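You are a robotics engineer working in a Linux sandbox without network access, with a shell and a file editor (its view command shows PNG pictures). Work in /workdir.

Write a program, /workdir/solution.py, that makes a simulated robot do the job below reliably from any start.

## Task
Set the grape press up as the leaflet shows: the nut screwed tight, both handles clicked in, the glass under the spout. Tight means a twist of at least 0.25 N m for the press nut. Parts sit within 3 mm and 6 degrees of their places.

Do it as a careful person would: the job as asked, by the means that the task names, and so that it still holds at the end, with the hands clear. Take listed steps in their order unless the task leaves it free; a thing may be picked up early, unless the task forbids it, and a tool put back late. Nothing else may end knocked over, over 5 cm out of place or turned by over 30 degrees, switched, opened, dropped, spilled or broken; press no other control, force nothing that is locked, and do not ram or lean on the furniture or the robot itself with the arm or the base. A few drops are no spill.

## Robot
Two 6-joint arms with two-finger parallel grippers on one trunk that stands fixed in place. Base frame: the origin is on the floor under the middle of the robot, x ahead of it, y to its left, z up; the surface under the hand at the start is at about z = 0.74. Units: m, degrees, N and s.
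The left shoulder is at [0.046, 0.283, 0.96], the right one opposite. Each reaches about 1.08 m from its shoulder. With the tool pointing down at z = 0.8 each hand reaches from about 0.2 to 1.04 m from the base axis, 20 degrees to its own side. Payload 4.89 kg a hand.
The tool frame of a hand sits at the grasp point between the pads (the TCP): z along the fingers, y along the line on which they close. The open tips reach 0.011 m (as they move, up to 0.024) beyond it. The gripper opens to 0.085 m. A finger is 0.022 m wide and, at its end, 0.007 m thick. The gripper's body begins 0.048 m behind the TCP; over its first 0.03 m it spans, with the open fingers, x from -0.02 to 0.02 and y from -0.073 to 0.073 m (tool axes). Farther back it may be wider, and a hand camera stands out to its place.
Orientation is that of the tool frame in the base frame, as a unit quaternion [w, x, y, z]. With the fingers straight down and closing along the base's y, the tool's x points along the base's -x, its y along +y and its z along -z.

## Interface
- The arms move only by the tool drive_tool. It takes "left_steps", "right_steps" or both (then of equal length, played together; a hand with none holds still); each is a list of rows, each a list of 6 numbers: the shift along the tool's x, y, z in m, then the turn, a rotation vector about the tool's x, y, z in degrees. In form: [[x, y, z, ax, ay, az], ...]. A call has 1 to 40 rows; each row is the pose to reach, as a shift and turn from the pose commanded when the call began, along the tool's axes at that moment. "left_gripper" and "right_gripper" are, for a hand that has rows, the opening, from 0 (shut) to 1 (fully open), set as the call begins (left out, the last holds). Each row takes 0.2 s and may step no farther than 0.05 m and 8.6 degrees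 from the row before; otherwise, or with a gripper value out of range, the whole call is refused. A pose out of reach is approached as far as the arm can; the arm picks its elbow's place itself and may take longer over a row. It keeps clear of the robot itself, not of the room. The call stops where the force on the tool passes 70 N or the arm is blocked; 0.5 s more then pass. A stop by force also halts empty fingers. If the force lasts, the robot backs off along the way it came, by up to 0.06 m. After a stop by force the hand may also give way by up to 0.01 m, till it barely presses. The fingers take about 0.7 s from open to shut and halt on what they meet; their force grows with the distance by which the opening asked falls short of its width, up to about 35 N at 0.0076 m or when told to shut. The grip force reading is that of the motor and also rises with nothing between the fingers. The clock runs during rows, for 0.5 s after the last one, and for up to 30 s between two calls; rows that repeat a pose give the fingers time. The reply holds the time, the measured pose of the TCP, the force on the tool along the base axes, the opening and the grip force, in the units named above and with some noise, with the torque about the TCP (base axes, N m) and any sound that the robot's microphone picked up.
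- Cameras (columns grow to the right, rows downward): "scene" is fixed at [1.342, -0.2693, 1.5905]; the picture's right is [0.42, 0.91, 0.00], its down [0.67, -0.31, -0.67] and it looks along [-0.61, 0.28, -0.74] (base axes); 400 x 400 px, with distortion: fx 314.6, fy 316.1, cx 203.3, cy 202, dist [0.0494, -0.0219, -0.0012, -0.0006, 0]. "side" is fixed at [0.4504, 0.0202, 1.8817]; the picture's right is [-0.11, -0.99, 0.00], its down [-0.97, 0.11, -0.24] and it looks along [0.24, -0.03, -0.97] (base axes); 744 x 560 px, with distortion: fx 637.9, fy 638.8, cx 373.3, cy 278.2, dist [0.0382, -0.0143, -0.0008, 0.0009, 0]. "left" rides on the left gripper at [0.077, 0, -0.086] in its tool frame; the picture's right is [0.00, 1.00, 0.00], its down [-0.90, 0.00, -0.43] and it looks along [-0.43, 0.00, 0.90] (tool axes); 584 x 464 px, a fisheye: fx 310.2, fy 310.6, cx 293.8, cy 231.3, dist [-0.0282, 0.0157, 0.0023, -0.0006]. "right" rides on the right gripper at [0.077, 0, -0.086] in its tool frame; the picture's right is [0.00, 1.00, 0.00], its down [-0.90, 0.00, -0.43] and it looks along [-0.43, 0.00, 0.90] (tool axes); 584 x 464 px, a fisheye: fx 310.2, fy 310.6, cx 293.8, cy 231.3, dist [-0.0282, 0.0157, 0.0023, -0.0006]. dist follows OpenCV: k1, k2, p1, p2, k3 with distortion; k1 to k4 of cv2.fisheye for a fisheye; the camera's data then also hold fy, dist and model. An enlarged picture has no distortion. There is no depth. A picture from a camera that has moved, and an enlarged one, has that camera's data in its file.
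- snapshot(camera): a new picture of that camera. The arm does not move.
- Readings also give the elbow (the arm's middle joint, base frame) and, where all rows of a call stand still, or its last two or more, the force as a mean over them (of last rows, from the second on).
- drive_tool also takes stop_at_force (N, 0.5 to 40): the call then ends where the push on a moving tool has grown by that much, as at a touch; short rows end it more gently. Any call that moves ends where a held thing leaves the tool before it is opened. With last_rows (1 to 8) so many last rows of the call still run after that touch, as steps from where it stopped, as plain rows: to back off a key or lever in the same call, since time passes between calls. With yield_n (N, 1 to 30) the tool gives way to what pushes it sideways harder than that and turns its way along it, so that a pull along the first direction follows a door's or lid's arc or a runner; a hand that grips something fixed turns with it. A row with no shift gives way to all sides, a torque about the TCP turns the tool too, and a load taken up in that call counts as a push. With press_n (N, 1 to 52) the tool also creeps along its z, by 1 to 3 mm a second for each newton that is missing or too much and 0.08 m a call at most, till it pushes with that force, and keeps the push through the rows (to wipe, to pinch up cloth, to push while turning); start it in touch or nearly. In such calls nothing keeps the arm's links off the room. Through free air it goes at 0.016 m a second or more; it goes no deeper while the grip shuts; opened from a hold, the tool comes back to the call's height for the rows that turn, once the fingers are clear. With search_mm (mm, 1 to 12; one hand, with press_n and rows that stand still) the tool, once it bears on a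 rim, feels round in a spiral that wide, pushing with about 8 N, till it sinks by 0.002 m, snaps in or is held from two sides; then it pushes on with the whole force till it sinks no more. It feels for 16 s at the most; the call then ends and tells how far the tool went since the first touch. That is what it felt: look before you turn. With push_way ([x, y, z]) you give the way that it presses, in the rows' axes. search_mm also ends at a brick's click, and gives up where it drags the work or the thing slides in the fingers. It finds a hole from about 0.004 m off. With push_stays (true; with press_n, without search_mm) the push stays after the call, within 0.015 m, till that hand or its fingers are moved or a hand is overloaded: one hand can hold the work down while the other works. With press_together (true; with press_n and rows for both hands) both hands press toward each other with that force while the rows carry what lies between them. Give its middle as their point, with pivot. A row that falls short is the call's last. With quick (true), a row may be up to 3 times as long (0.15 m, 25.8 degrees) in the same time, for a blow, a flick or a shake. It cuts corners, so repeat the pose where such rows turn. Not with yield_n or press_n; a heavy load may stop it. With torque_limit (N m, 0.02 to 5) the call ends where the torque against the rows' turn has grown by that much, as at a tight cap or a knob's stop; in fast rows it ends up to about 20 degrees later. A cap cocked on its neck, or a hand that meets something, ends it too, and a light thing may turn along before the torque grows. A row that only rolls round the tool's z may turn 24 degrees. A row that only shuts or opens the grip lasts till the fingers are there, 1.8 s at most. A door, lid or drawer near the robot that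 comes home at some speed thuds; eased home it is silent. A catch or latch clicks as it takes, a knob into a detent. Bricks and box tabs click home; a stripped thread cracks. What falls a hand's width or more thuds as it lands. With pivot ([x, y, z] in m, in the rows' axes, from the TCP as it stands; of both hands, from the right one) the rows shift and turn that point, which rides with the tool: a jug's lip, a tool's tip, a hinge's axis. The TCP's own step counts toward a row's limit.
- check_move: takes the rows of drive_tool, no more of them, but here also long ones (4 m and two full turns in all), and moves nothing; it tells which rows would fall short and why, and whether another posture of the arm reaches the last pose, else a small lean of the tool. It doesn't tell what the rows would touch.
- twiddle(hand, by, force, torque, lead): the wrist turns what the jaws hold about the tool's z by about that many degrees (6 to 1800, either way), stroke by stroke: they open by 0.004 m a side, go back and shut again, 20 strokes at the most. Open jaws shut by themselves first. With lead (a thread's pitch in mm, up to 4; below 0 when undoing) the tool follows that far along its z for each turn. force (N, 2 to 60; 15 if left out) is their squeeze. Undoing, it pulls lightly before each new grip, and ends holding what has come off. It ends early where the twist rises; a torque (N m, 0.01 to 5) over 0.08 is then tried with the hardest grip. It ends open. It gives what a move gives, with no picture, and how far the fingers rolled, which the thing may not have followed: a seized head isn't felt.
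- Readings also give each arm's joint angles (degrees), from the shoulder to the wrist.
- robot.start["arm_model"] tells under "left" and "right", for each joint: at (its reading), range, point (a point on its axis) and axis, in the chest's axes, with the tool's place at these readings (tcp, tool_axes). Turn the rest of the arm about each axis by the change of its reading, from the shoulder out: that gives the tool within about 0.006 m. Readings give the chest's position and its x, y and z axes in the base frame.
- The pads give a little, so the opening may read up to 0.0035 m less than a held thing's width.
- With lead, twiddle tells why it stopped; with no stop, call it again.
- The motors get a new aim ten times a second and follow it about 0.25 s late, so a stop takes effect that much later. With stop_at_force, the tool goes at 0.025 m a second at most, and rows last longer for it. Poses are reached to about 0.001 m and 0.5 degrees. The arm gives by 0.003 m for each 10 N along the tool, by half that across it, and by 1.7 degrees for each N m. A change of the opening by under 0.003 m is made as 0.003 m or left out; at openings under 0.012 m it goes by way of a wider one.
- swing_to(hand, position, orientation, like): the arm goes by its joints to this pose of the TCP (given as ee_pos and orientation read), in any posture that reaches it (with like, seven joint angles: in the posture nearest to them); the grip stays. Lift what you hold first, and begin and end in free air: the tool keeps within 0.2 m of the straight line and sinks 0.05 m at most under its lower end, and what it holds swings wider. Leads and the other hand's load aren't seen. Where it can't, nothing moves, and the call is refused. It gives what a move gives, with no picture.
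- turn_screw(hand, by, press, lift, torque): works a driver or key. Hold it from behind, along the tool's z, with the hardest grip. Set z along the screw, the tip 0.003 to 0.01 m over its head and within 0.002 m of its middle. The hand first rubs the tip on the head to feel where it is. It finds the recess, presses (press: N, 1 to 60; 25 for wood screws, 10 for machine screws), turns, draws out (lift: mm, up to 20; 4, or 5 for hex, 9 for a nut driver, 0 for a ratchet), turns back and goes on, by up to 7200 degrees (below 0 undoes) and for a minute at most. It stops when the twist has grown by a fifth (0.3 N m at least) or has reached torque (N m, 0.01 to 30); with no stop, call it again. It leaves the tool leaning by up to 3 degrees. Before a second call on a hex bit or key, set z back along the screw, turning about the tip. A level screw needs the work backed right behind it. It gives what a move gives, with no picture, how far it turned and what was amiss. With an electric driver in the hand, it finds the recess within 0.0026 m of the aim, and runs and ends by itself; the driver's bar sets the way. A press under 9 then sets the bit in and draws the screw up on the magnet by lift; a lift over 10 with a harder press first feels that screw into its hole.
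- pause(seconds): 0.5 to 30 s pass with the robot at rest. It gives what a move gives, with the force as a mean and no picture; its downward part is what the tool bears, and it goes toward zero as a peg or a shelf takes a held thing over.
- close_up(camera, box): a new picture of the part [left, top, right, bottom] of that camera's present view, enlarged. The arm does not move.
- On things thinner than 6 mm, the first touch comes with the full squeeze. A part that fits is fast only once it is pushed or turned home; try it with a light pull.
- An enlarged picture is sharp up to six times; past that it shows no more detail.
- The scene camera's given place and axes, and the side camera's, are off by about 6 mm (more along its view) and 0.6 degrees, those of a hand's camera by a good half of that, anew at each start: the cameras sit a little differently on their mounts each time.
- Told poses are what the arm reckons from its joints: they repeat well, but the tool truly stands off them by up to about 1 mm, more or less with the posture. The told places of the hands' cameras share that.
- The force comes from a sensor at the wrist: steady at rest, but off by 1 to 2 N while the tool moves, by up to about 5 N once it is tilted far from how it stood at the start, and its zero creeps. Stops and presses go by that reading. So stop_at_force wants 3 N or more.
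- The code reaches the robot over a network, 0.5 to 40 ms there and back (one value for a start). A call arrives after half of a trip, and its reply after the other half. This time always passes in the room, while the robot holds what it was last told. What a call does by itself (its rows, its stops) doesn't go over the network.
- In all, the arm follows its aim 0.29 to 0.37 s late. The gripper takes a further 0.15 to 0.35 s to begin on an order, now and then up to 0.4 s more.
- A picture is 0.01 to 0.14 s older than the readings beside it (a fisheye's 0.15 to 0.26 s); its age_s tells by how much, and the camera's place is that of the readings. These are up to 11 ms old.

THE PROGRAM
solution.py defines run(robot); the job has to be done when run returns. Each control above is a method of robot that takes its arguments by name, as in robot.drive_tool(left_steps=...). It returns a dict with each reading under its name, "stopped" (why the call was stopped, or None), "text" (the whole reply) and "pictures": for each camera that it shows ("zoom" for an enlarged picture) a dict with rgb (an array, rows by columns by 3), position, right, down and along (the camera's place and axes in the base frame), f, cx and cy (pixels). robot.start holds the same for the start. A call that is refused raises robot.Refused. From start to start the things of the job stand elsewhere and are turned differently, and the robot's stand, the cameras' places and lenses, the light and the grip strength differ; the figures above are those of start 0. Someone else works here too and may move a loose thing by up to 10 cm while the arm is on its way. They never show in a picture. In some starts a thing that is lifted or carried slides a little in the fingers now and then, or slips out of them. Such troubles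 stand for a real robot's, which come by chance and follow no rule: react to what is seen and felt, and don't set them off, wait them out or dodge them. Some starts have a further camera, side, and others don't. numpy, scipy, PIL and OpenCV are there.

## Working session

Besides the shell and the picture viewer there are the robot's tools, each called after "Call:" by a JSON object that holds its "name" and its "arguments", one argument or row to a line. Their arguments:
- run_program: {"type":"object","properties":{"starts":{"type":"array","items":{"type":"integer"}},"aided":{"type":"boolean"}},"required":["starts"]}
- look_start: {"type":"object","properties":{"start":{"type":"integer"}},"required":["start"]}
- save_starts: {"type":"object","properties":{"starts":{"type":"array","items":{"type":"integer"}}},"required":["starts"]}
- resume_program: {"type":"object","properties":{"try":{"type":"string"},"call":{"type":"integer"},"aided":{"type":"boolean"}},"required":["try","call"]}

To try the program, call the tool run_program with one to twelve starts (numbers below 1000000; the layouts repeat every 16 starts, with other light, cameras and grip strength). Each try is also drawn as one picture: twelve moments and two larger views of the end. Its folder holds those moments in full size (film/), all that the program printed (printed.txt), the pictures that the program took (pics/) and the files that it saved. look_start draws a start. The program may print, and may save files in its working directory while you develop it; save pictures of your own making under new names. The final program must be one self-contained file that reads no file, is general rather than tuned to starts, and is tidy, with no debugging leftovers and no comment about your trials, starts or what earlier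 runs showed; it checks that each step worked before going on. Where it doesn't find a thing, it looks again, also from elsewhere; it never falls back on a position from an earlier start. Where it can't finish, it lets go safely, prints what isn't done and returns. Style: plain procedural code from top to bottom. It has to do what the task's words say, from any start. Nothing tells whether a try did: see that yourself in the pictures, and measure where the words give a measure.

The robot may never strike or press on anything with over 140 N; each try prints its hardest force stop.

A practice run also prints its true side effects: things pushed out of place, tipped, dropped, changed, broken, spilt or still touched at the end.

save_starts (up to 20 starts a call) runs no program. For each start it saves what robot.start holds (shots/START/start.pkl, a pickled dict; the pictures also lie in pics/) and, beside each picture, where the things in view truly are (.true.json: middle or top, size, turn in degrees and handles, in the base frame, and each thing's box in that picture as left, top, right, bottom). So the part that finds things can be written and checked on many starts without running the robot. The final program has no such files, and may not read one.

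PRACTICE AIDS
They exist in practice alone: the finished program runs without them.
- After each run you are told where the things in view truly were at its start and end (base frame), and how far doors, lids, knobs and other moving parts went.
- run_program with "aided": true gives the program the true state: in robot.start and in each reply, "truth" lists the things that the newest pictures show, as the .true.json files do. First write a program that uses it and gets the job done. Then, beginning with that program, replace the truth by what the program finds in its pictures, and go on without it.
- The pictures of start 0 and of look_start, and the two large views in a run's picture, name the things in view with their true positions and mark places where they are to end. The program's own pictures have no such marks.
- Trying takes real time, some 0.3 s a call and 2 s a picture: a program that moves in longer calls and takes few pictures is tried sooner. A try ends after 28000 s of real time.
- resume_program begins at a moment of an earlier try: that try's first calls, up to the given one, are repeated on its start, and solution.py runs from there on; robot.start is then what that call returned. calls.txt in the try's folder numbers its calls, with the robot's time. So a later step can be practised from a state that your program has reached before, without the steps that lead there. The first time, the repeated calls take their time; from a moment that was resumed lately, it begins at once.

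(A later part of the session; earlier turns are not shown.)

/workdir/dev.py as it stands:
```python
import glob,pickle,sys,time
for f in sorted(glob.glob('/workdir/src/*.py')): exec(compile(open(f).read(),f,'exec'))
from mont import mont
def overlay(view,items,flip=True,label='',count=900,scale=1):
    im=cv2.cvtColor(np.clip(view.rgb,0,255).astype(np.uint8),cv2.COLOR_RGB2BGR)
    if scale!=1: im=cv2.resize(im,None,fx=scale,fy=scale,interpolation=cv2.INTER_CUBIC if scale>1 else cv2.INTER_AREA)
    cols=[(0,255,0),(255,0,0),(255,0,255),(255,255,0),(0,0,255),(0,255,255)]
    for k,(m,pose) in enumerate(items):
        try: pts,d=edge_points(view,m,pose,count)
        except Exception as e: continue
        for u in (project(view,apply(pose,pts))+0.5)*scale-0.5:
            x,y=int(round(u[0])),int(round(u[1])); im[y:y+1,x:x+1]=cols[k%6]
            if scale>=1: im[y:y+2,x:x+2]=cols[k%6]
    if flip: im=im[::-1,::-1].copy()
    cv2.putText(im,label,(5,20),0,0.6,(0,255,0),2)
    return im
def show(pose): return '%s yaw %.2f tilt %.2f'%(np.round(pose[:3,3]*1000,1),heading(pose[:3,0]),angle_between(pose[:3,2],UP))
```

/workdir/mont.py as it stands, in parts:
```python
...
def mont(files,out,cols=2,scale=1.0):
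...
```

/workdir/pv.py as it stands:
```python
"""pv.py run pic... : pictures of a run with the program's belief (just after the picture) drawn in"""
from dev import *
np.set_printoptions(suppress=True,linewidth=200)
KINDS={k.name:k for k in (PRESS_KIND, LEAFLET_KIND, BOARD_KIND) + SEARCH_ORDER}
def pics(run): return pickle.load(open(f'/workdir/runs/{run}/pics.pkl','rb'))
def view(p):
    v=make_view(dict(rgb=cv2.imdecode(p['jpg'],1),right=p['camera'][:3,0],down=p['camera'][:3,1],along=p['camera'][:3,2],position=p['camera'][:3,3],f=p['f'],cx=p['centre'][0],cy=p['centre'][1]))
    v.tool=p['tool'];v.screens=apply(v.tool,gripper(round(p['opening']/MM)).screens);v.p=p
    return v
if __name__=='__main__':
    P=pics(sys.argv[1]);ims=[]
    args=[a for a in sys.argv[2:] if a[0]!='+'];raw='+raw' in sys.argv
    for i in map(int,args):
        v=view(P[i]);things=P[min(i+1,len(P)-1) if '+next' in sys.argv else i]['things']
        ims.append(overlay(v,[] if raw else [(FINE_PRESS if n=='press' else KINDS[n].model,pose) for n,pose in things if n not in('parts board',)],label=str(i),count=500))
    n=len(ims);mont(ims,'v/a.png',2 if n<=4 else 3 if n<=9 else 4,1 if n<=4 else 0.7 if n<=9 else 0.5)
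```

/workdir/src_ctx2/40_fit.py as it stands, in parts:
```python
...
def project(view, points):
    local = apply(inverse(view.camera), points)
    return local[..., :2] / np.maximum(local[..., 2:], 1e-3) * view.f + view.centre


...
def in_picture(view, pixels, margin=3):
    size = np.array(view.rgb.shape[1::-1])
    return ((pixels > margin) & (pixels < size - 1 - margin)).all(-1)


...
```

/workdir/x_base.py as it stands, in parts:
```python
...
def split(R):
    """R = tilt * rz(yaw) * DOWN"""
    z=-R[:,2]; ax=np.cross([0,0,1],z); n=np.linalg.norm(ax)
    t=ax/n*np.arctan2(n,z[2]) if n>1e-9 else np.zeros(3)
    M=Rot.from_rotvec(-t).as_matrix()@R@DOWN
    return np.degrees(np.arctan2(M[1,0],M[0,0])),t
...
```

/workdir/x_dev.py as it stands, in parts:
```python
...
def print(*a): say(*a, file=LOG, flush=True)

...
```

```bash
cd /workdir && awk '/STATE plate/{f=1} f' runs/016_start0/log.txt | grep -v "^   (pic [0-9]* call [0-9]* t=[0-9]*) $" | cut -c1-200 | head -150
```

```text
== STATE plate call 398 t 721.5
examined nut [ 857.1 -390.   752.9] yaw 7.1 tilt 0.6 [0.8  0.72]
plan 0.47 0.0 [[1.0, -0.0, 0.0, 0.0], [-0.0, -1.0, 0.0, 0.0], [0.0, -0.0, -1.0, 0.03]]
before taking [ 857.2 -390.1  752.8] yaw -172.9 tilt 0.5 0.82
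grip 0.0304 34.6 [-0.3  0.8  0.7]
   (pic 170 call 412 t=754) TRUE held off (tool axes) [ 0.  -0.1  0.9] tilt 1 (thought 0)
in hand [ 0.2 -0.   0.1 -0.1 -0.3 -0. ] 0.78 [ 0.4  0.   0.2 -0.2  0.  -0. ] 0.81
   (pic 171 call 413 t=754) TRUE held off (tool axes) [-0.2 -0.   0.8] tilt 1 (thought 0)
press [-0.   0.6  0.1  0.1 -0.1  0.2] 0.74
   (pic 172 call 415 t=756) TRUE held off (tool axes) [ 0.  -0.2  0.8] tilt 1 (thought 0)
in hand [ 0.1  0.   0.1 -0.   0.1 -0. ] 0.78 [ 0.3  0.1  0.1 -0.1  0.3 -0. ] 0.79
   (pic 173 call 416 t=756) TRUE held off (tool axes) [-0.1 -0.2  0.7] tilt 1 (thought 0)
press [-0.3  0.2  0.1  0.  -0.   0. ] 0.73
   [418 drive_tool: stopped in row 19 (right hand): the force on the tool changed by as much as was asked | []]
touch 1.3 [-0.2  0.3 -2.4]
regrip 0.0304 -154.83493799265918 [-1.   0.4  0.2] [-0.02 -0.07  0.  ]
stroke 60 -0.3 214.4 [-0.14  0.06  0.05] [1.7 3.6 3.6] -95
stroke 60 -0.3 214.1 [ 0.14 -0.03  0.07] [1.7 2.7 3.8] -35
stroke 60 -0.3 213.8 [ 0.15 -0.03  0.05] [1.4 3.1 3.2] 25
regrip 0.0304 -155.33223859488058 [0.6 3.  0.2] [-0.05  0.01  0.02]
stroke 60 -0.2 213.6 [-0.03  0.07  0.06] [1.7 3.6 4. ] -95
stroke 60 -0.3 213.3 [-0.08  0.13  0.06] [1.6 4.1 3. ] -35
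stroke 60 -0.2 213.1 [ 0.22 -0.05  0.06] [2.5 5.5 2.7] 25
regrip 0.0304 -155.02976907401427 [0.  2.8 0.6] [-0.02 -0.05  0.02]
stroke 60 -0.3 212.8 [-0.03  0.11  0.07] [2.2 3.9 3.2] -95
stroke 60 0.0 212.8 [0.03 0.05 0.06] [1.9 3.3 3.7] -35
stroke 60 -0.3 212.5 [ 0.2  -0.08  0.07] [0.7 2.8 3.1] 25
regrip 0.0304 -155.0758612844146 [ 0.1 -0.7  0.2] [0.03 0.   0.05]
stroke 60 -0.0 212.5 [-0.12  0.02  0.06] [1.6 2.8 3.1] -95
stroke 60 -0.5 212.0 [-0.06  0.02  0.06] [2.  2.6 3.6] -35
stroke 60 -0.3 211.7 [ 0.13 -0.17  0.04] [0.4 2.4 3.2] 25
regrip 0.0304 -155.11640531731823 [-0.1  1.5 -0.4] [-0.01 -0.05  0.01]
stroke 60 -0.4 211.3 [0.05 0.   0.05] [-0.7  0.1  3.7] -95
stroke 60 -0.3 211.0 [-0.07  0.05  0.06] [1.4 3.8 3.7] -35
stroke 60 -0.6 210.4 [ 0.03 -0.02  0.07] [1.  3.2 3.3] 25
regrip 0.0304 -155.1171456847039 [ 0.   1.9 -0.4] [ 0.08 -0.02  0.02]
stroke 60 -0.4 210.0 [-0.04  0.    0.07] [1.1 3.4 4.3] -95
stroke 60 -0.3 209.7 [-0.01  0.05  0.06] [1.4 3.6 3.4] -35
stroke 60 -0.2 209.5 [ 0.25 -0.13  0.07] [0.1 2.6 3.4] 25
regrip 0.0304 -155.28711254209176 [-0.2  0.1  2.1] [ 0.04 -0.05  0.03]
stroke 60 0.1 209.6 [-0.01 -0.02  0.05] [-0.7  0.1  4.5] -95
stroke 60 -0.4 209.2 [-0.02  0.05  0.06] [1.9 3.4 4.3] -35
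stroke 60 -0.3 208.9 [0.02 0.   0.06] [4.1 2.4 4.2] 25
regrip 0.0304 -155.45252551560645 [0.  0.7 0.2] [ 0.05 -0.01  0.03]
stroke 60 0.1 209.1 [ 0.   -0.09  0.06] [-0.8  0.2  4. ] -96
stroke 60 -0.4 208.7 [-0.04 -0.04  0.06] [0.4 2.3 3.1] -36
stroke 60 -0.2 208.5 [-0.02  0.03  0.04] [-0.4  2.4  5.3] 25
regrip 0.0304 -155.3636397700817 [0.2 0.  0.1] [0.04 0.01 0.03]
stroke 60 -0.2 208.2 [-0.05  0.    0.05] [-0.6 -0.1  3.7] -95
stroke 60 -0.3 207.9 [-0.03  0.09  0.08] [0.7 1.6 3.8] -35
stroke 60 -0.3 207.6 [-0.05  0.06  0.05] [0.5 2.8 3.6] 25
regrip 0.0304 -155.49733636164174 [-0.3  0.1  0.3] [ 0.09 -0.04  0.03]
stroke 60 -0.2 207.5 [ 0.06 -0.21 -0.03] [-0.4  0.   3. ] -95
stroke 60 -0.3 207.2 [ 0.04 -0.17  0.03] [-0.2 -0.1  3. ] -35
stroke 60 -0.3 206.9 [-0.04  0.02 -0.04] [1.2 2.4 6.2] 25
regrip 0.0304 -155.3910952234593 [ 1.1  1.  -0.4] [ 0.15 -0.07  0.04]
stroke 60 -0.4 206.5 [-0.01  0.04  0.06] [1.6 2.3 2.8] -95
stroke 60 -0.3 206.2 [ 0.18 -0.04  0.06] [2.5 1.6 4. ] -35
stroke 60 -0.3 205.9 [0.14 0.08 0.05] [1.7 1.6 5.4] 25
regrip 0.0304 -155.48834002675906 [0.7 2.8 0. ] [-0.02  0.04  0.03]
stroke 60 -0.1 205.8 [-0.03  0.    0.05] [2.1 3.7 2.5] -96
stroke 60 -0.2 205.6 [0.09 0.06 0.05] [1.9 3.1 2.9] -36
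stroke 60 -0.4 205.2 [-0.01 -0.01  0.08] [4.2 2.1 3.3] 24
regrip 0.0304 -155.74187541138272 [-0.7  0.   2.7] [-0.09 -0.1  -0.01]
   [520 drive_tool: stopped in row 8 (right hand): the torque grew by the amount asked | []]
stroke 38 0.1 205.3 [-0.06 -0.05 -0.24] [0.6 0.3 0.3] -118
   [521 drive_tool: stopped in row 3 (right hand): the torque grew by the amount asked | []]
fine 0.7 [ 0.09 -0.14 -0.15] [ 0.2  0.  -0.2]
   [522 drive_tool: stopped in row 3 (right hand): the torque grew by the amount asked | []]
fine 0.5 [-0.01  0.03 -0.24] [0.7 0.2 0.3]
   [523 drive_tool: stopped in row 3 (right hand): the torque grew by the amount asked | []]
fine 0.6 [-0.11  0.19 -0.13] [0.1 0.1 0.6]
   [524 drive_tool: stopped in row 3 (right hand): the torque grew by the amount asked | []]
fine 0.5 [-0.03  0.03 -0.21] [0.2 0.3 0.7]
examined nut [700.9 -12.9 944.3] yaw 138.0 tilt 0.1 [0.75 0.8 ]
MOUNTED nut [ -0.    0.2 203.9] yaw -38.9 tilt 0.0
== STATE nut call 530 t 1060.5
examined handle [879.6 231.9 761.9] yaw 162.3 tilt 90.1 [0.8  0.79]
plan 0.05 0.2 [[0.5, -0.0, -0.866, 0.02], [0.0, -1.0, 0.0, 0.0], [-0.866, -0.0, -0.5, 0.018]]
before taking [879.6 231.4 761.5] yaw -16.2 tilt 89.9 0.9
grip 0.0187 34.6 [ 0.3 -3.4  1.3]
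   (pic 179 call 543 t=1091) TRUE held off (tool axes) [-0.4 -0.3  0.2] tilt 0 (thought 0)
in hand [-0.2  0.4 -0.  -0.   0.4 -0.1] 0.74 [-0.4  0.4 -0.2 -0.  -0.3 -0.3] 0.78
   (pic 180 call 544 t=1091) TRUE held off (tool axes) [-0.2 -0.6  0.2] tilt 0 (thought 1)
press [-0.3  0.2 -0.   0.  -0.  -0.3] 0.74
   (pic 181 call 546 t=1093) TRUE held off (tool axes) [-0.1 -0.5 -0.1] tilt 1 (thought 0)
in hand [-0.1 -0.1 -0.1 -0.  -0.1  0.6] 0.75 [-0.1 -0.2 -0.3 -0.  -0.4  0.7] 0.74
   (pic 182 call 547 t=1093) TRUE held off (tool axes) [ 0.  -0.4  0. ] tilt 1 (thought 1)
press [ 0.4 -0.4 -0.2  0.   0.   0. ] 0.71
   [549 drive_tool: stopped in row 22 (left hand): the force on the tool changed by as much as was asked | []]
touch 1.1 [-0.4 -0.3  2.3]
push 12 0.8 [-0.5 -0.1 12.6] [ 0.05 -0.13  0.17]
   [551 drive_tool:  | ['heard: snap']]
push 22 -2.3 [ 1.2 -1.  19.5] [ 0.1  -0.23  0.16]
push 32 -18.5 [-1.9  0.8 17.3] [ 0.14 -0.15  0.27]
False [-1.4  0.6 12.7] -18.6
examined handle [665.9  19.7 958.3] yaw 163.0 tilt 10.9 [0.2  0.16]
MOUNTED handle [ 38.4 -30.6 221.3] yaw -14.9 tilt 1.0
examined handle [917.8 284.  761.9] yaw -63.9 tilt 90.0 [0.89 0.9 ]
plan -0.53 0.2 [[0.5, -0.0, -0.866, 0.02], [0.0, -1.0, 0.0, 0.0], [-0.866, -0.0, -0.5, 0.018]]
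before taking [917.3 283.7 762.3] yaw 100.2 tilt 89.4 0.92
grip 0.0187 34.9 [ 0.1 -1.7  0.1]
   (pic 188 call 571 t=1143) TRUE held off (tool axes) [ 0.4 -0.1  0.7] tilt 0 (thought 0)
in hand [-0.  -0.   0.  -0.   0.2  0.4] 0.74 [-0.1  0.1  0.3  0.   0.6 -0. ] 0.73
   (pic 189 call 572 t=1143) TRUE held off (tool axes) [ 0.4 -0.1  0.7] tilt 0 (thought 0)
press [0. 0. 0. 0. 0. 0.] 0.0
   (pic 190 call 574 t=1145) TRUE held off (tool axes) [-0.3  0.1  0.5] tilt 1 (thought 0)
in hand [-0.  -0.   0.   0.   0.2  0.1] 0.75 [-0.1  0.3  0.3  0.   0.3 -1.1] 0.74
   (pic 191 call 575 t=1145) TRUE held off (tool axes) [-0.3  0.1  0.5] tilt 1 (thought 0)
press [0. 0. 0. 0. 0. 0.] 0.0
   [577 drive_tool: stopped in row 23 (left hand): the force on the tool changed by as much as was asked | []]
touch 1.2 [ 0.1 -0.8  2. ]
push 12 1.1 [-0.9 -0.5 12.1] [0.16 0.07 0.23]
   [579 drive_tool:  | ['heard: snap']]
push 22 -2.7 [ 0.5  0.1 18.5] [ 0.03 -0.22  0.1 ]
push 32 -14.2 [ 1.4 -0.4 24.8] [ 0.03 -0.32  0.16]
False [ 0.7 -0.5 19.4] -14.3
   [584 drive_tool:  | ['heard: pop']]
examined handle [739.2 -50.1 964.9] yaw 158.9 tilt 2.6 [0.12 0.27]
MOUNTED handle [-36.9  30.3 225.5] yaw -15.1 tilt 1.5
examined glass [ 630.  -375.1  749.8] yaw -7.5 tilt 25.2 [0.45 0.43]
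found glass [ 629.9 -375.2  749.1] yaw 6.4 tilt 24.7 0.62
examined glass [ 629.9 -375.1  750. ] yaw 4.5 tilt 25.2 [0.47 0.42]
found glass [ 629.9 -375.2  749.1] yaw 6.9 tilt 24.9 0.63
examined glass [ 629.9 -374.9  749.9] yaw 4.6 tilt 25.2 [0.48 0.41]
found glass [ 630.  -375.2  749. ] yaw 7.5 tilt 24.8 0.62
SETBACK no loose glass is to be seen
examined glass [ 630.  -374.9  749.9] yaw 4.9 tilt 25.2 [0.48 0.4 ]
found glass [ 629.9 -375.3  749.2] yaw 7.5 tilt 24.8 0.63
examined glass [ 630.  -375.1  749.9] yaw 6.5 tilt 25.2 [0.48 0.43]
plan 0.48 0.0 [[1.0, -0.0, 0.0, 0.0], [-0.0, -1.0, 0.0, 0.0], [0.0, -0.0, -1.0, 0.051]]
before taking [ 630.3 -375.1  749.9] yaw 161.8 tilt 26.0 0.57
grip 0.0534 34.9 [ 0.6  0.  -0.4]
   (pic 221 call 650 t=1273) TRUE held off (tool axes) [ 0.3 -0.4  0.3] tilt 1 (thought 0)
in hand [ 0.   0.3 -0.   0.1 -0.2  0.2] 0.53 [ 0.  -0.3  0.9  0.2  0.3  0.2] 0.58
   (pic 222 call 651 t=1273) TRUE held off (tool axes) [ 0.1 -0.7  0.3] tilt 1 (thought 0)
press [ 0.1  2.2 -0.1 -0.  -0.   0.2] 0.11
   (pic 223 call 653 t=1275) TRUE held off (tool axes) [ 0.9 -0.8  0.3] tilt 6 (thought 0)
in hand [ 0.  -0.1  0.   0.  -0.1 -0.1] 0.41 [-2.5 -0.2  1.  -0.4 -5.7 -0.4] 0.55
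   (pic 224 call 654 t=1275) TRUE held off (tool axes) [ 0.9 -0.4 -0.9] tilt 6 (thought 6)
press [-0.1 -1.5 -0.   0.  -0.  -0.6] 0.09
   [656 drive_tool: stopped in row 3 (right hand): the force on the tool changed by as much as was asked | []]
down [144.6  -0.2  17.4] yaw -0.0 tilt 0.3
slid [129.6   0.3  18.1] yaw -0.0 tilt 0.2 [-0.4 -0.1 -0.2]
examined glass [571.9  -3.8 758.6] yaw 177.2 tilt 0.7 [0.49 0.47]
MOUNTED glass [129.5  -0.3  18.5] yaw 0.9 tilt 0.6
```

```bash
cd /workdir
cat > held.py <<'E'
import sys,re,glob
for f in sorted(glob.glob(f'runs/{sys.argv[1]}_start*/log.txt')):
    L=open(f).read().split('\n');name=''
    for i,l in enumerate(L):
        if l.startswith('examined'): name=l.split('[')[0][9:]
        m=re.search(r'pic (\d+).*TRUE held off \(tool axes\) \[(.*?)\] tilt (\d+) \(thought (\d+)',l)
        if m and 'in hand' in L[i+1]:
            v=list(map(float,m[2].split()))
            if max(map(abs,v))>1.3 or abs(int(m[3])-int(m[4]))>2: print(f.split('/')[1],name,'pic',m[1],v,m[3],m[4],'|',L[i+1][8:])
E
python held.py 016; for s in 0 3; do echo == $s; grep -v "^   (pic [0-9]* call [0-9]* t=[0-9]*) $" runs/016_start$s/log.txt | grep -B7 "SETBACK" | cut -c1-170 | head -34; done
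```

```text
016_start0 glass  pic 223 [0.9, -0.8, 0.3] 6 0 | [ 0.  -0.1  0.   0.  -0.1 -0.1] 0.41 [-2.5 -0.2  1.  -0.4 -5.7 -0.4] 0.55
016_start1 grate  pic 34 [0.7, -0.4, 0.6] 3 0 | [ 0.  -0.   0.   0.1 -0.1 -0.1] 0.82 [-0.4 -0.   0.7  0.   0.1 -0.1] 0.83
016_start1 notched block  pic 59 [0.7, -0.4, 1.4] 2 0 | [ 0.1 -0.   0.  -0.  -0.3  0.3] 0.86 [ 0.6 -0.1  0.8 -0.  -0.9  0.2] 0.93
016_start1 notched block  pic 61 [1.4, 0.6, 0.8] 2 0 | [ 0.1  0.   0.1 -0.   0.5  0.1] 0.88 [ 0.6 -0.   0.5 -0.  -0.3  0.1] 0.93
016_start1 nut  pic 106 [-0.1, -0.4, 1.4] 1 0 | [ 0.1 -0.   0.1 -0.   0.2  0.1] 0.81 [-0.  -0.1  0.6 -0.1  0.2  0. ] 0.83
016_start1 handle  pic 113 [-0.7, 0.7, 2.4] 1 0 | [ 0.1  0.3  0.   0.  -0.  -0.4] 0.51 [-0.1  0.2  2.  -0.  -0.7 -0. ] 0.79
016_start2 handle  pic 104 [-0.6, 0.2, 2.1] 0 0 | [ 0.1 -0.4  0.  -0.   0.1  0.3] 0.7 [-0.7 -0.2  2.2  0.1  0.1 -0.1] 0.88
016_start2 handle  pic 123 [-5.2, 1.0, 6.8] 27 0 | [ 0.   0.2  0.   0.  -0.2 -0.5] 0.4 [-1.5  0.2  3.8 -0.1 -0.   0.5] 0.54
016_start2 handle  pic 125 [-16.9, 0.1, -5.6] 59 0 | [-0.   0.3 -0.   0.   0.1 -0.9] 0.27 [ 1.9  0.2  0.5  0.   8.3 -0.7] 0.29
016_start2 handle  pic 134 [1.8, -0.4, -2.7] 11 0 | [ 0.2  0.2  0.1  0.   0.  -0.7] 0.62 [ 1.4  0.2 -2.1 -0.  10.  -0.6] 0.74
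016_start2 handle  pic 136 [-12.9, -0.0, -9.1] 6 1 | [-0.  -0.1 -0.   0.   0.  -0.4] 0.15 [-2.  -0.4 -1.5 -0.  -2.1  0.7] 0.31
016_start3 grate  pic 34 [3.2, -0.1, -1.4] 3 0 | [-0.  0.  0. -0.  0. -0.] 0.88 [-0.1  0.   0.1 -0.   0.1 -0. ] 0.88
== 0
examined notched block [700.5 -40.1 913.7] yaw -3.7 tilt 3.2 [0.89 0.56]
MOUNTED notched block [ -0.7  27.4 173.3] yaw 179.6 tilt 3.1
examined notched block [439.2 456.7 753.9] yaw -0.2 tilt 9.5 [0.36 0.43]
found notched block [440.1 449.9 765. ] yaw 0.7 tilt 14.4 0.8
examined notched block [437.3 454.2 765.7] yaw 0.8 tilt 2.9 [0.36 0.18]
found notched block [625.5 292.  756.8] yaw 83.1 tilt 71.4 0.5
examined notched block [625.2 294.1 750. ] yaw 89.8 tilt 32.1 [0.48 0.24]
SETBACK no loose notched block is to be seen
found notched block [365.9 379.1 752.7] yaw 90.1 tilt 19.3 0.82
examined notched block [364.5 374.7 753.5] yaw 88.2 tilt 39.9 [0.21 0.03]
found notched block [475.7 144.4 751.9] yaw -1.0 tilt 17.7 0.57
examined notched block [476.4 143.7 756.2] yaw -0.1 tilt 14.8 [0.45 0.25]
found notched block [322.9 236.5 756. ] yaw 89.6 tilt 85.0 0.52
examined notched block [321.3 235.8 757.9] yaw 92.2 tilt 70.6 [0.41 0.1 ]
SETBACK no loose notched block is to be seen
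found notched block [358.2   7.9 747.2] yaw 89.8 tilt 1.0 0.67
examined notched block [359.5   6.  747. ] yaw 89.8 tilt 73.6 [0.59 0.41]
SETBACK there is no way to hold the notched block
--
MOUNTED handle [-36.9  30.3 225.5] yaw -15.1 tilt 1.5
examined glass [ 630.  -375.1  749.8] yaw -7.5 tilt 25.2 [0.45 0.43]
found glass [ 629.9 -375.2  749.1] yaw 6.4 tilt 24.7 0.62
examined glass [ 629.9 -375.1  750. ] yaw 4.5 tilt 25.2 [0.47 0.42]
found glass [ 629.9 -375.2  749.1] yaw 6.9 tilt 24.9 0.63
examined glass [ 629.9 -374.9  749.9] yaw 4.6 tilt 25.2 [0.48 0.41]
found glass [ 630.  -375.2  749. ] yaw 7.5 tilt 24.8 0.62
SETBACK no loose glass is to be seen
== 3
press [-0.3  0.1  0.2  0.  -0.   0. ] 0.77
   [184 drive_tool: stopped in row 15 (right hand): the force on the tool changed by as much as was asked | []]
touch -0.2 [-0.8  0.6  1. ]
examined notched block [631.6 163.  903. ] yaw 179.6 tilt 1.2 [0.8  0.74]
MOUNTED notched block [-27.3   1.2 162.7] yaw -90.5 tilt 1.1
examined notched block [765.6 329.3 760.7] yaw 59.3 tilt 1.5 [0.73 0.66]
plan -2.61 2.48 [[0.966, -0.0, -0.259, 0.023], [0.0, -1.0, 0.0, 0.0], [-0.259, -0.0, -0.966, 0.026]]
SETBACK there is no free way for the left arm
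examined notched block [765.1 329.  760.9] yaw -120.5 tilt 1.9 [0.76 0.77]
plan -2.64 2.48 [[0.966, -0.0, -0.259, 0.023], [0.0, -1.0, 0.0, 0.0], [-0.259, -0.0, -0.966, 0.026]]
SETBACK there is no free way for the left arm
--
examined notched block [657.5 135.8 914.4] yaw 89.6 tilt 4.0 [0.83 0.78]
MOUNTED notched block [ -0.7  27.6 174.3] yaw 179.7 tilt 3.9
examined notched block [ 726.9 -268.7  761.6] yaw 157.1 tilt 1.3 [0.89 0.78]
plan -2.34 2.5 [[1.0, -0.0, 0.0, 0.03], [-0.0, -1.0, 0.0, 0.0], [0.0, -0.0, -1.0, 0.024]]
before taking [ 727.5 -268.9  761.4] yaw 157.2 tilt 1.0 0.95
grip 0.018 44.0 [-0.2  0.   0.5]
   [235 drive_tool: stopped in row 7 (right hand): the held thing left the tool | ['heard: thud']]
SETBACK the notched block has slipped out of the fingers
found notched block [ 718.1 -272.8  762.1] yaw 148.2 tilt 87.5 0.84
examined notched block [ 718.  -272.5  761.6] yaw 148.3 tilt 88.5 [0.82 0.82]
SETBACK there is no way to hold the notched block
examined notched block [ 718.4 -272.5  761.5] yaw 148.4 tilt 88.6 [0.8  0.81]
SETBACK there is no way to hold the notched block
examined notched block [ 717.9 -272.6  761.7] yaw 148.4 tilt 88.7 [0.83 0.81]
SETBACK there is no way to hold the notched block
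```

```bash
cd /workdir && cat > d5.py <<'E'
# overlay of survey views round the holder/handles
from pv import *
def show_at(run,idx,pt,out,r=0.05,items=()):
    P=pics(run);ims=[]
    for i in idx:
        v=view(P[i]);u=project(v,np.array(pt))
        if in_picture(v,u,10):
            im=cv2.cvtColor(v.rgb,cv2.COLOR_RGB2BGR);h=int(r*v.f/0.38)
            im=cv2.getRectSubPix(im,(2*h,2*h),tuple(map(float,u)));ims.append(cv2.resize(im,(300,300),interpolation=cv2.INTER_CUBIC)[::-1,::-1])
    return ims[:4]
ims=[]
for run,pt in (('016_start2',(0.662,-0.299,0.76)),('011_start6',(0.737,-0.262,0.76)),('016_start1',(0.883,0.3,0.756)),('011_start6',(0.885,0.295,0.75))):
    a=show_at(run,range(1,13),pt,None);ims+=a+[np.zeros((300,300,3),np.uint8)]*(4-len(a))
mont(ims,'v/a.png',4)
E
python d5.py
```

```text
(no output)
```

View /workdir/v/a.png

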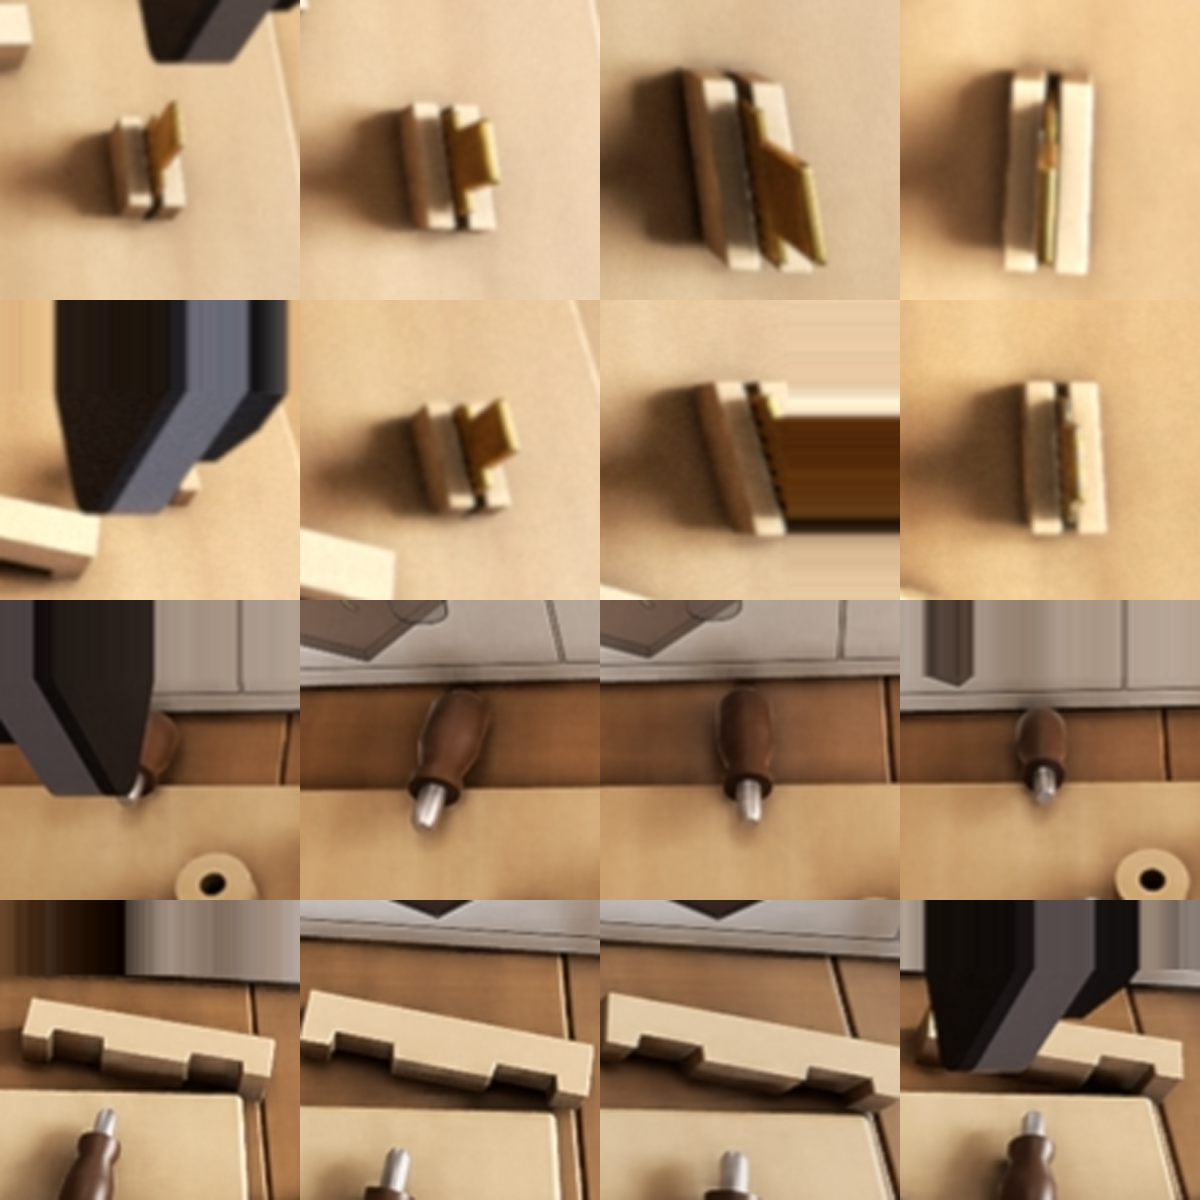

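```bash
cd /workdir && awk '/STATE nut/{f=1} f' runs/016_start2/log.txt | grep -v "^   (pic [0-9]* call [0-9]* t=[0-9]*) $" | cut -c1-170 | head -62; echo; grep -A14 -m1 "examined grate" runs/016_start3/log.txt | cut -c1-150;  grep -B14 -m1 "MOUNTED notched block \[ -1.1" runs/016_start2/log.txt | cut -c1-150; python pv.py 016_start0 179 180 181 182 189 191
```

```text
== STATE nut call 371 t 836.8
examined handle [691.  281.1 761.6] yaw 162.7 tilt 89.8 [0.92 0.87]
plan 0.14 0.2 [[0.5, -0.0, -0.866, 0.02], [0.0, -1.0, 0.0, 0.0], [-0.866, -0.0, -0.5, 0.018]]
before taking [691.2 281.  761.3] yaw -15.8 tilt 89.8 0.94
   [380 drive_tool: stopped in row 9 (left hand): the force on the tool changed by as much as was asked | []]
grip 0.0187 25.0 [ 0.2 -0.1 -0.4]
   (pic 104 call 384 t=870) TRUE held off (tool axes) [-0.6  0.2  2.1] tilt 0 (thought 0)
in hand [ 0.1 -0.4  0.  -0.   0.1  0.3] 0.7 [-0.7 -0.2  2.2  0.1  0.1 -0.1] 0.88
   (pic 105 call 385 t=870) TRUE held off (tool axes) [ 0.1  0.4 -0.1] tilt 0 (thought 0)
press [-0.  -0.3 -0.3 -0.  -0.   0.2] 0.71
   (pic 106 call 387 t=872) TRUE held off (tool axes) [ 0.3  0.1 -0.3] tilt 0 (thought 0)
in hand [-0.  0. -0.  0. -0. -0.] 0.86 [-0.   0.   0.   0.  -0.1 -0. ] 0.86
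   (pic 107 call 388 t=872) TRUE held off (tool axes) [ 0.3  0.1 -0.3] tilt 0 (thought 0)
press [ 0.4  0.1 -0.3 -0.  -0.   0. ] 0.64
   [390 drive_tool: stopped in row 21 (left hand): the force on the tool changed by as much as was asked | []]
touch 2.0 [ 2.7 -1.9 -4.3]
push 12 -4.5 [ 2.7 -1.6  7.8] [-0.22 -0.77  0.16]
   [392 drive_tool:  | ['heard: snap']]
push 22 -22.0 [-11.2   2.9   3.1] [-0.14 -0.56  0.17]
SETBACK the handle has slipped out of the fingers
SETBACK the left arm didn't get there: None
found handle [744.9 253.2 761.4] yaw -163.5 tilt 90.4 0.79
examined handle [745.1 253.3 761.7] yaw -168.0 tilt 90.2 [0.84 0.84]
plan 0.17 0.2 [[0.5, -0.0, -0.866, 0.02], [0.0, -1.0, 0.0, 0.0], [-0.866, -0.0, -0.5, 0.018]]
before taking [745.  253.7 762. ] yaw 10.7 tilt 90.0 0.86
grip 0.0187 24.5 [ 0.  -0.4 -0.5]
   (pic 123 call 433 t=957) TRUE held off (tool axes) [-5.2  1.   6.8] tilt 27 (thought 0)
in hand [ 0.   0.2  0.   0.  -0.2 -0.5] 0.4 [-1.5  0.2  3.8 -0.1 -0.   0.5] 0.54
   (pic 124 call 434 t=957) TRUE held off (tool axes) [-3.6  0.8  3. ] tilt 27 (thought 0)
press [ 2.5 -0.8  0.  -0.   0.  -0.2] 0.73
   (pic 125 call 436 t=959) TRUE held off (tool axes) [-16.9   0.1  -5.6] tilt 59 (thought 0)
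in hand [-0.   0.3 -0.   0.   0.1 -0.9] 0.27 [ 1.9  0.2  0.5  0.   8.3 -0.7] 0.29
   (pic 126 call 437 t=959) TRUE held off (tool axes) [-16.8  -0.2  -5.6] tilt 59 (thought 1)
press [ 0.3  0.   0.  -0.  -0.   0. ] 0.63
   [439 drive_tool: stopped in row 5 (left hand): the force on the tool changed by as much as was asked | []]
touch 18.3 [ 2.1 -2.4 -4.3]
   [440 drive_tool: stopped in row 2 (left hand): the held thing left the tool | ['the left tool went since the first touch: [-0.0065, 0.0035, -0.013]', 'heard: thud']]
SETBACK the handle has slipped out of the fingers
found handle [ 551.4 -159.5  760.3] yaw 75.8 tilt 90.7 0.8
examined handle [ 551.  -159.2  761.2] yaw -10.7 tilt 90.2 [0.86 0.55]
plan 0.06 0.2 [[0.5, -0.0, -0.866, 0.02], [0.0, -1.0, 0.0, 0.0], [-0.866, -0.0, -0.5, 0.018]]
before taking [ 551.1 -159.5  761.3] yaw 166.3 tilt 90.0 0.9
grip 0.0187 24.8 [-1.3 -0.9  0. ]
   (pic 134 call 462 t=1011) TRUE held off (tool axes) [ 1.8 -0.4 -2.7] tilt 11 (thought 0)
in hand [ 0.2  0.2  0.1  0.   0.  -0.7] 0.62 [ 1.4  0.2 -2.1 -0.  10.  -0.6] 0.74
   (pic 135 call 463 t=1011) TRUE held off (tool axes) [ 0.4 -0.6 -0.4] tilt 11 (thought 10)
press [-1.6  0.4  0.1  0.1  0.  -0.5] 0.39
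   (pic 136 call 465 t=1013) TRUE held off (tool axes) [-12.9  -0.   -9.1] tilt 6 (thought 1)
in hand [-0.  -0.1 -0.   0.   0.  -0.4] 0.15 [-2.  -0.4 -1.5 -0.  -2.1  0.7] 0.31
   (pic 137 call 466 t=1013) TRUE held off (tool axes) [-10.9   0.4  -7.6] tilt 6 (thought 3)
press [ 0.3  0.1 -0.1  0.   0.   0.3] 0.34
   [468 drive_tool: stopped in row 6 (right hand): the force on the tool changed by as much as was asked | []]
touch 14.5 [-0.9  1.6  0.8]
   [469 drive_tool: stopped in row 2 (right hand): it sank and bears again, or is held from two sides | ['the right tool went since the first touch: [-0.0028, 0.0, -0.063
search -49.6
push 12 -50.0 [-0.6  2.3 12.2] [-0.11  0.09 -0.23]
push 22 -49.9 [ 0.4  2.7 21.8] [-0.04 -0.15 -0.23]
push 32 -50.1 [-2.1  1.3 31.3] [-0.11 -0.3  -0.32]
False [-2.1  1.1 25. ] -50.1
   [474 drive_tool:  | ['heard: thud']]
examined handle [576.2  81.5 922.9] yaw -155.0 tilt 11.9 [0.11 0.17]
MOUNTED handle [-40.8  31.3 189.1] yaw -150.2 tilt 4.0

examined grate [ 630.9 -251.6  753.6] yaw 90.2 tilt 0.6 [0.7  0.64]
plan 0.29 0.0 [[-1.0, 0.0, 0.0, 0.0], [0.0, 1.0, 0.0, 0.0], [0.0, 0.0, -1.0, 0.048]]
   (pic 31 call 71 t=157) 
before taking [ 630.8 -250.8  752.4] yaw 90.4 tilt 1.7 0.69
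grip 0.018 43.9 [-0.7 -0.2  1.1]
   (pic 32 call 77 t=168) TRUE held off (tool axes) [ 0.2 -0.   0.2] tilt 2 (thought 0)
in hand [ 0.1 -0.2  0.   0.   0.5 -0.4] 0.65 [-2.6  0.1  1.9 -0.2 -1.2 -0.5] 0.88
   (pic 33 call 78 t=168) TRUE held off (tool axes) [ 2.4 -0.1 -1.7] tilt 2 (thought 1)
press [-0.   0.2 -0.2  0.  -0.   0. ] 0.72
   (pic 34 call 80 t=170) TRUE held off (tool axes) [ 3.2 -0.1 -1.4] tilt 3 (thought 0)
in hand [-0.  0.  0. -0.  0. -0.] 0.88 [-0.1  0.   0.1 -0.   0.1 -0. ] 0.88
   (pic 35 call 81 t=170) TRUE held off (tool axes) [ 3.3 -0.1 -1.4] tilt 3 (thought 0)
press [-0.3  0.2  0.1 -0.  -0.   0. ] 0.57
   [83 drive_tool: stopped in row 9 (right hand): the force on the tool changed by as much as was asked | []]
touch 16.2 [-1.   0.1  1.3]
in hand [ 0.   0.   0.1  0.1  0.3 -0.4] 0.83 [-0.6 -0.1  1.7  0.1 -1.1 -0.4] 0.92
   (pic 78 call 203 t=425) TRUE held off (tool axes) [ 1.1 -0.4 -0.8] tilt 1 (thought 0)
press [ 0.7  0.5 -0.4  0.1 -0.   0.5] 0.75
   (pic 79 call 205 t=428) TRUE held off (tool axes) [ 1.3 -0.1 -0.1] tilt 2 (thought 0)
in hand [ 0.  -0.1  0.1 -0.  -0.  -0.1] 0.83 [-0.9 -0.2  2.   0.1 -1.6  0.1] 0.95
   (pic 80 call 206 t=428) TRUE held off (tool axes) [ 2.1  0.1 -2.1] tilt 2 (thought 2)
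press [ 0.2 -0.1 -0.3  0.1 -0.   0. ] 0.78
   [208 drive_tool: stopped in row 12 (left hand): the force on the tool changed by as much as was asked | []]
touch 4.6 [0.  0.3 0.7]
   [209 drive_tool: stopped in row 2 (left hand): it sank and bears again, or is held from two sides | ['the left tool went since the first touch: [-0
search -0.7
   (pic 81 call 213 t=444) 
   (pic 82 call 215 t=449) 
examined notched block [610.5  21.4 914. ] yaw 178.9 tilt 0.7 [0.79 0.74]
MOUNTED notched block [ -1.1 -30.7 174.5] yaw 179.3 tilt 0.7
```

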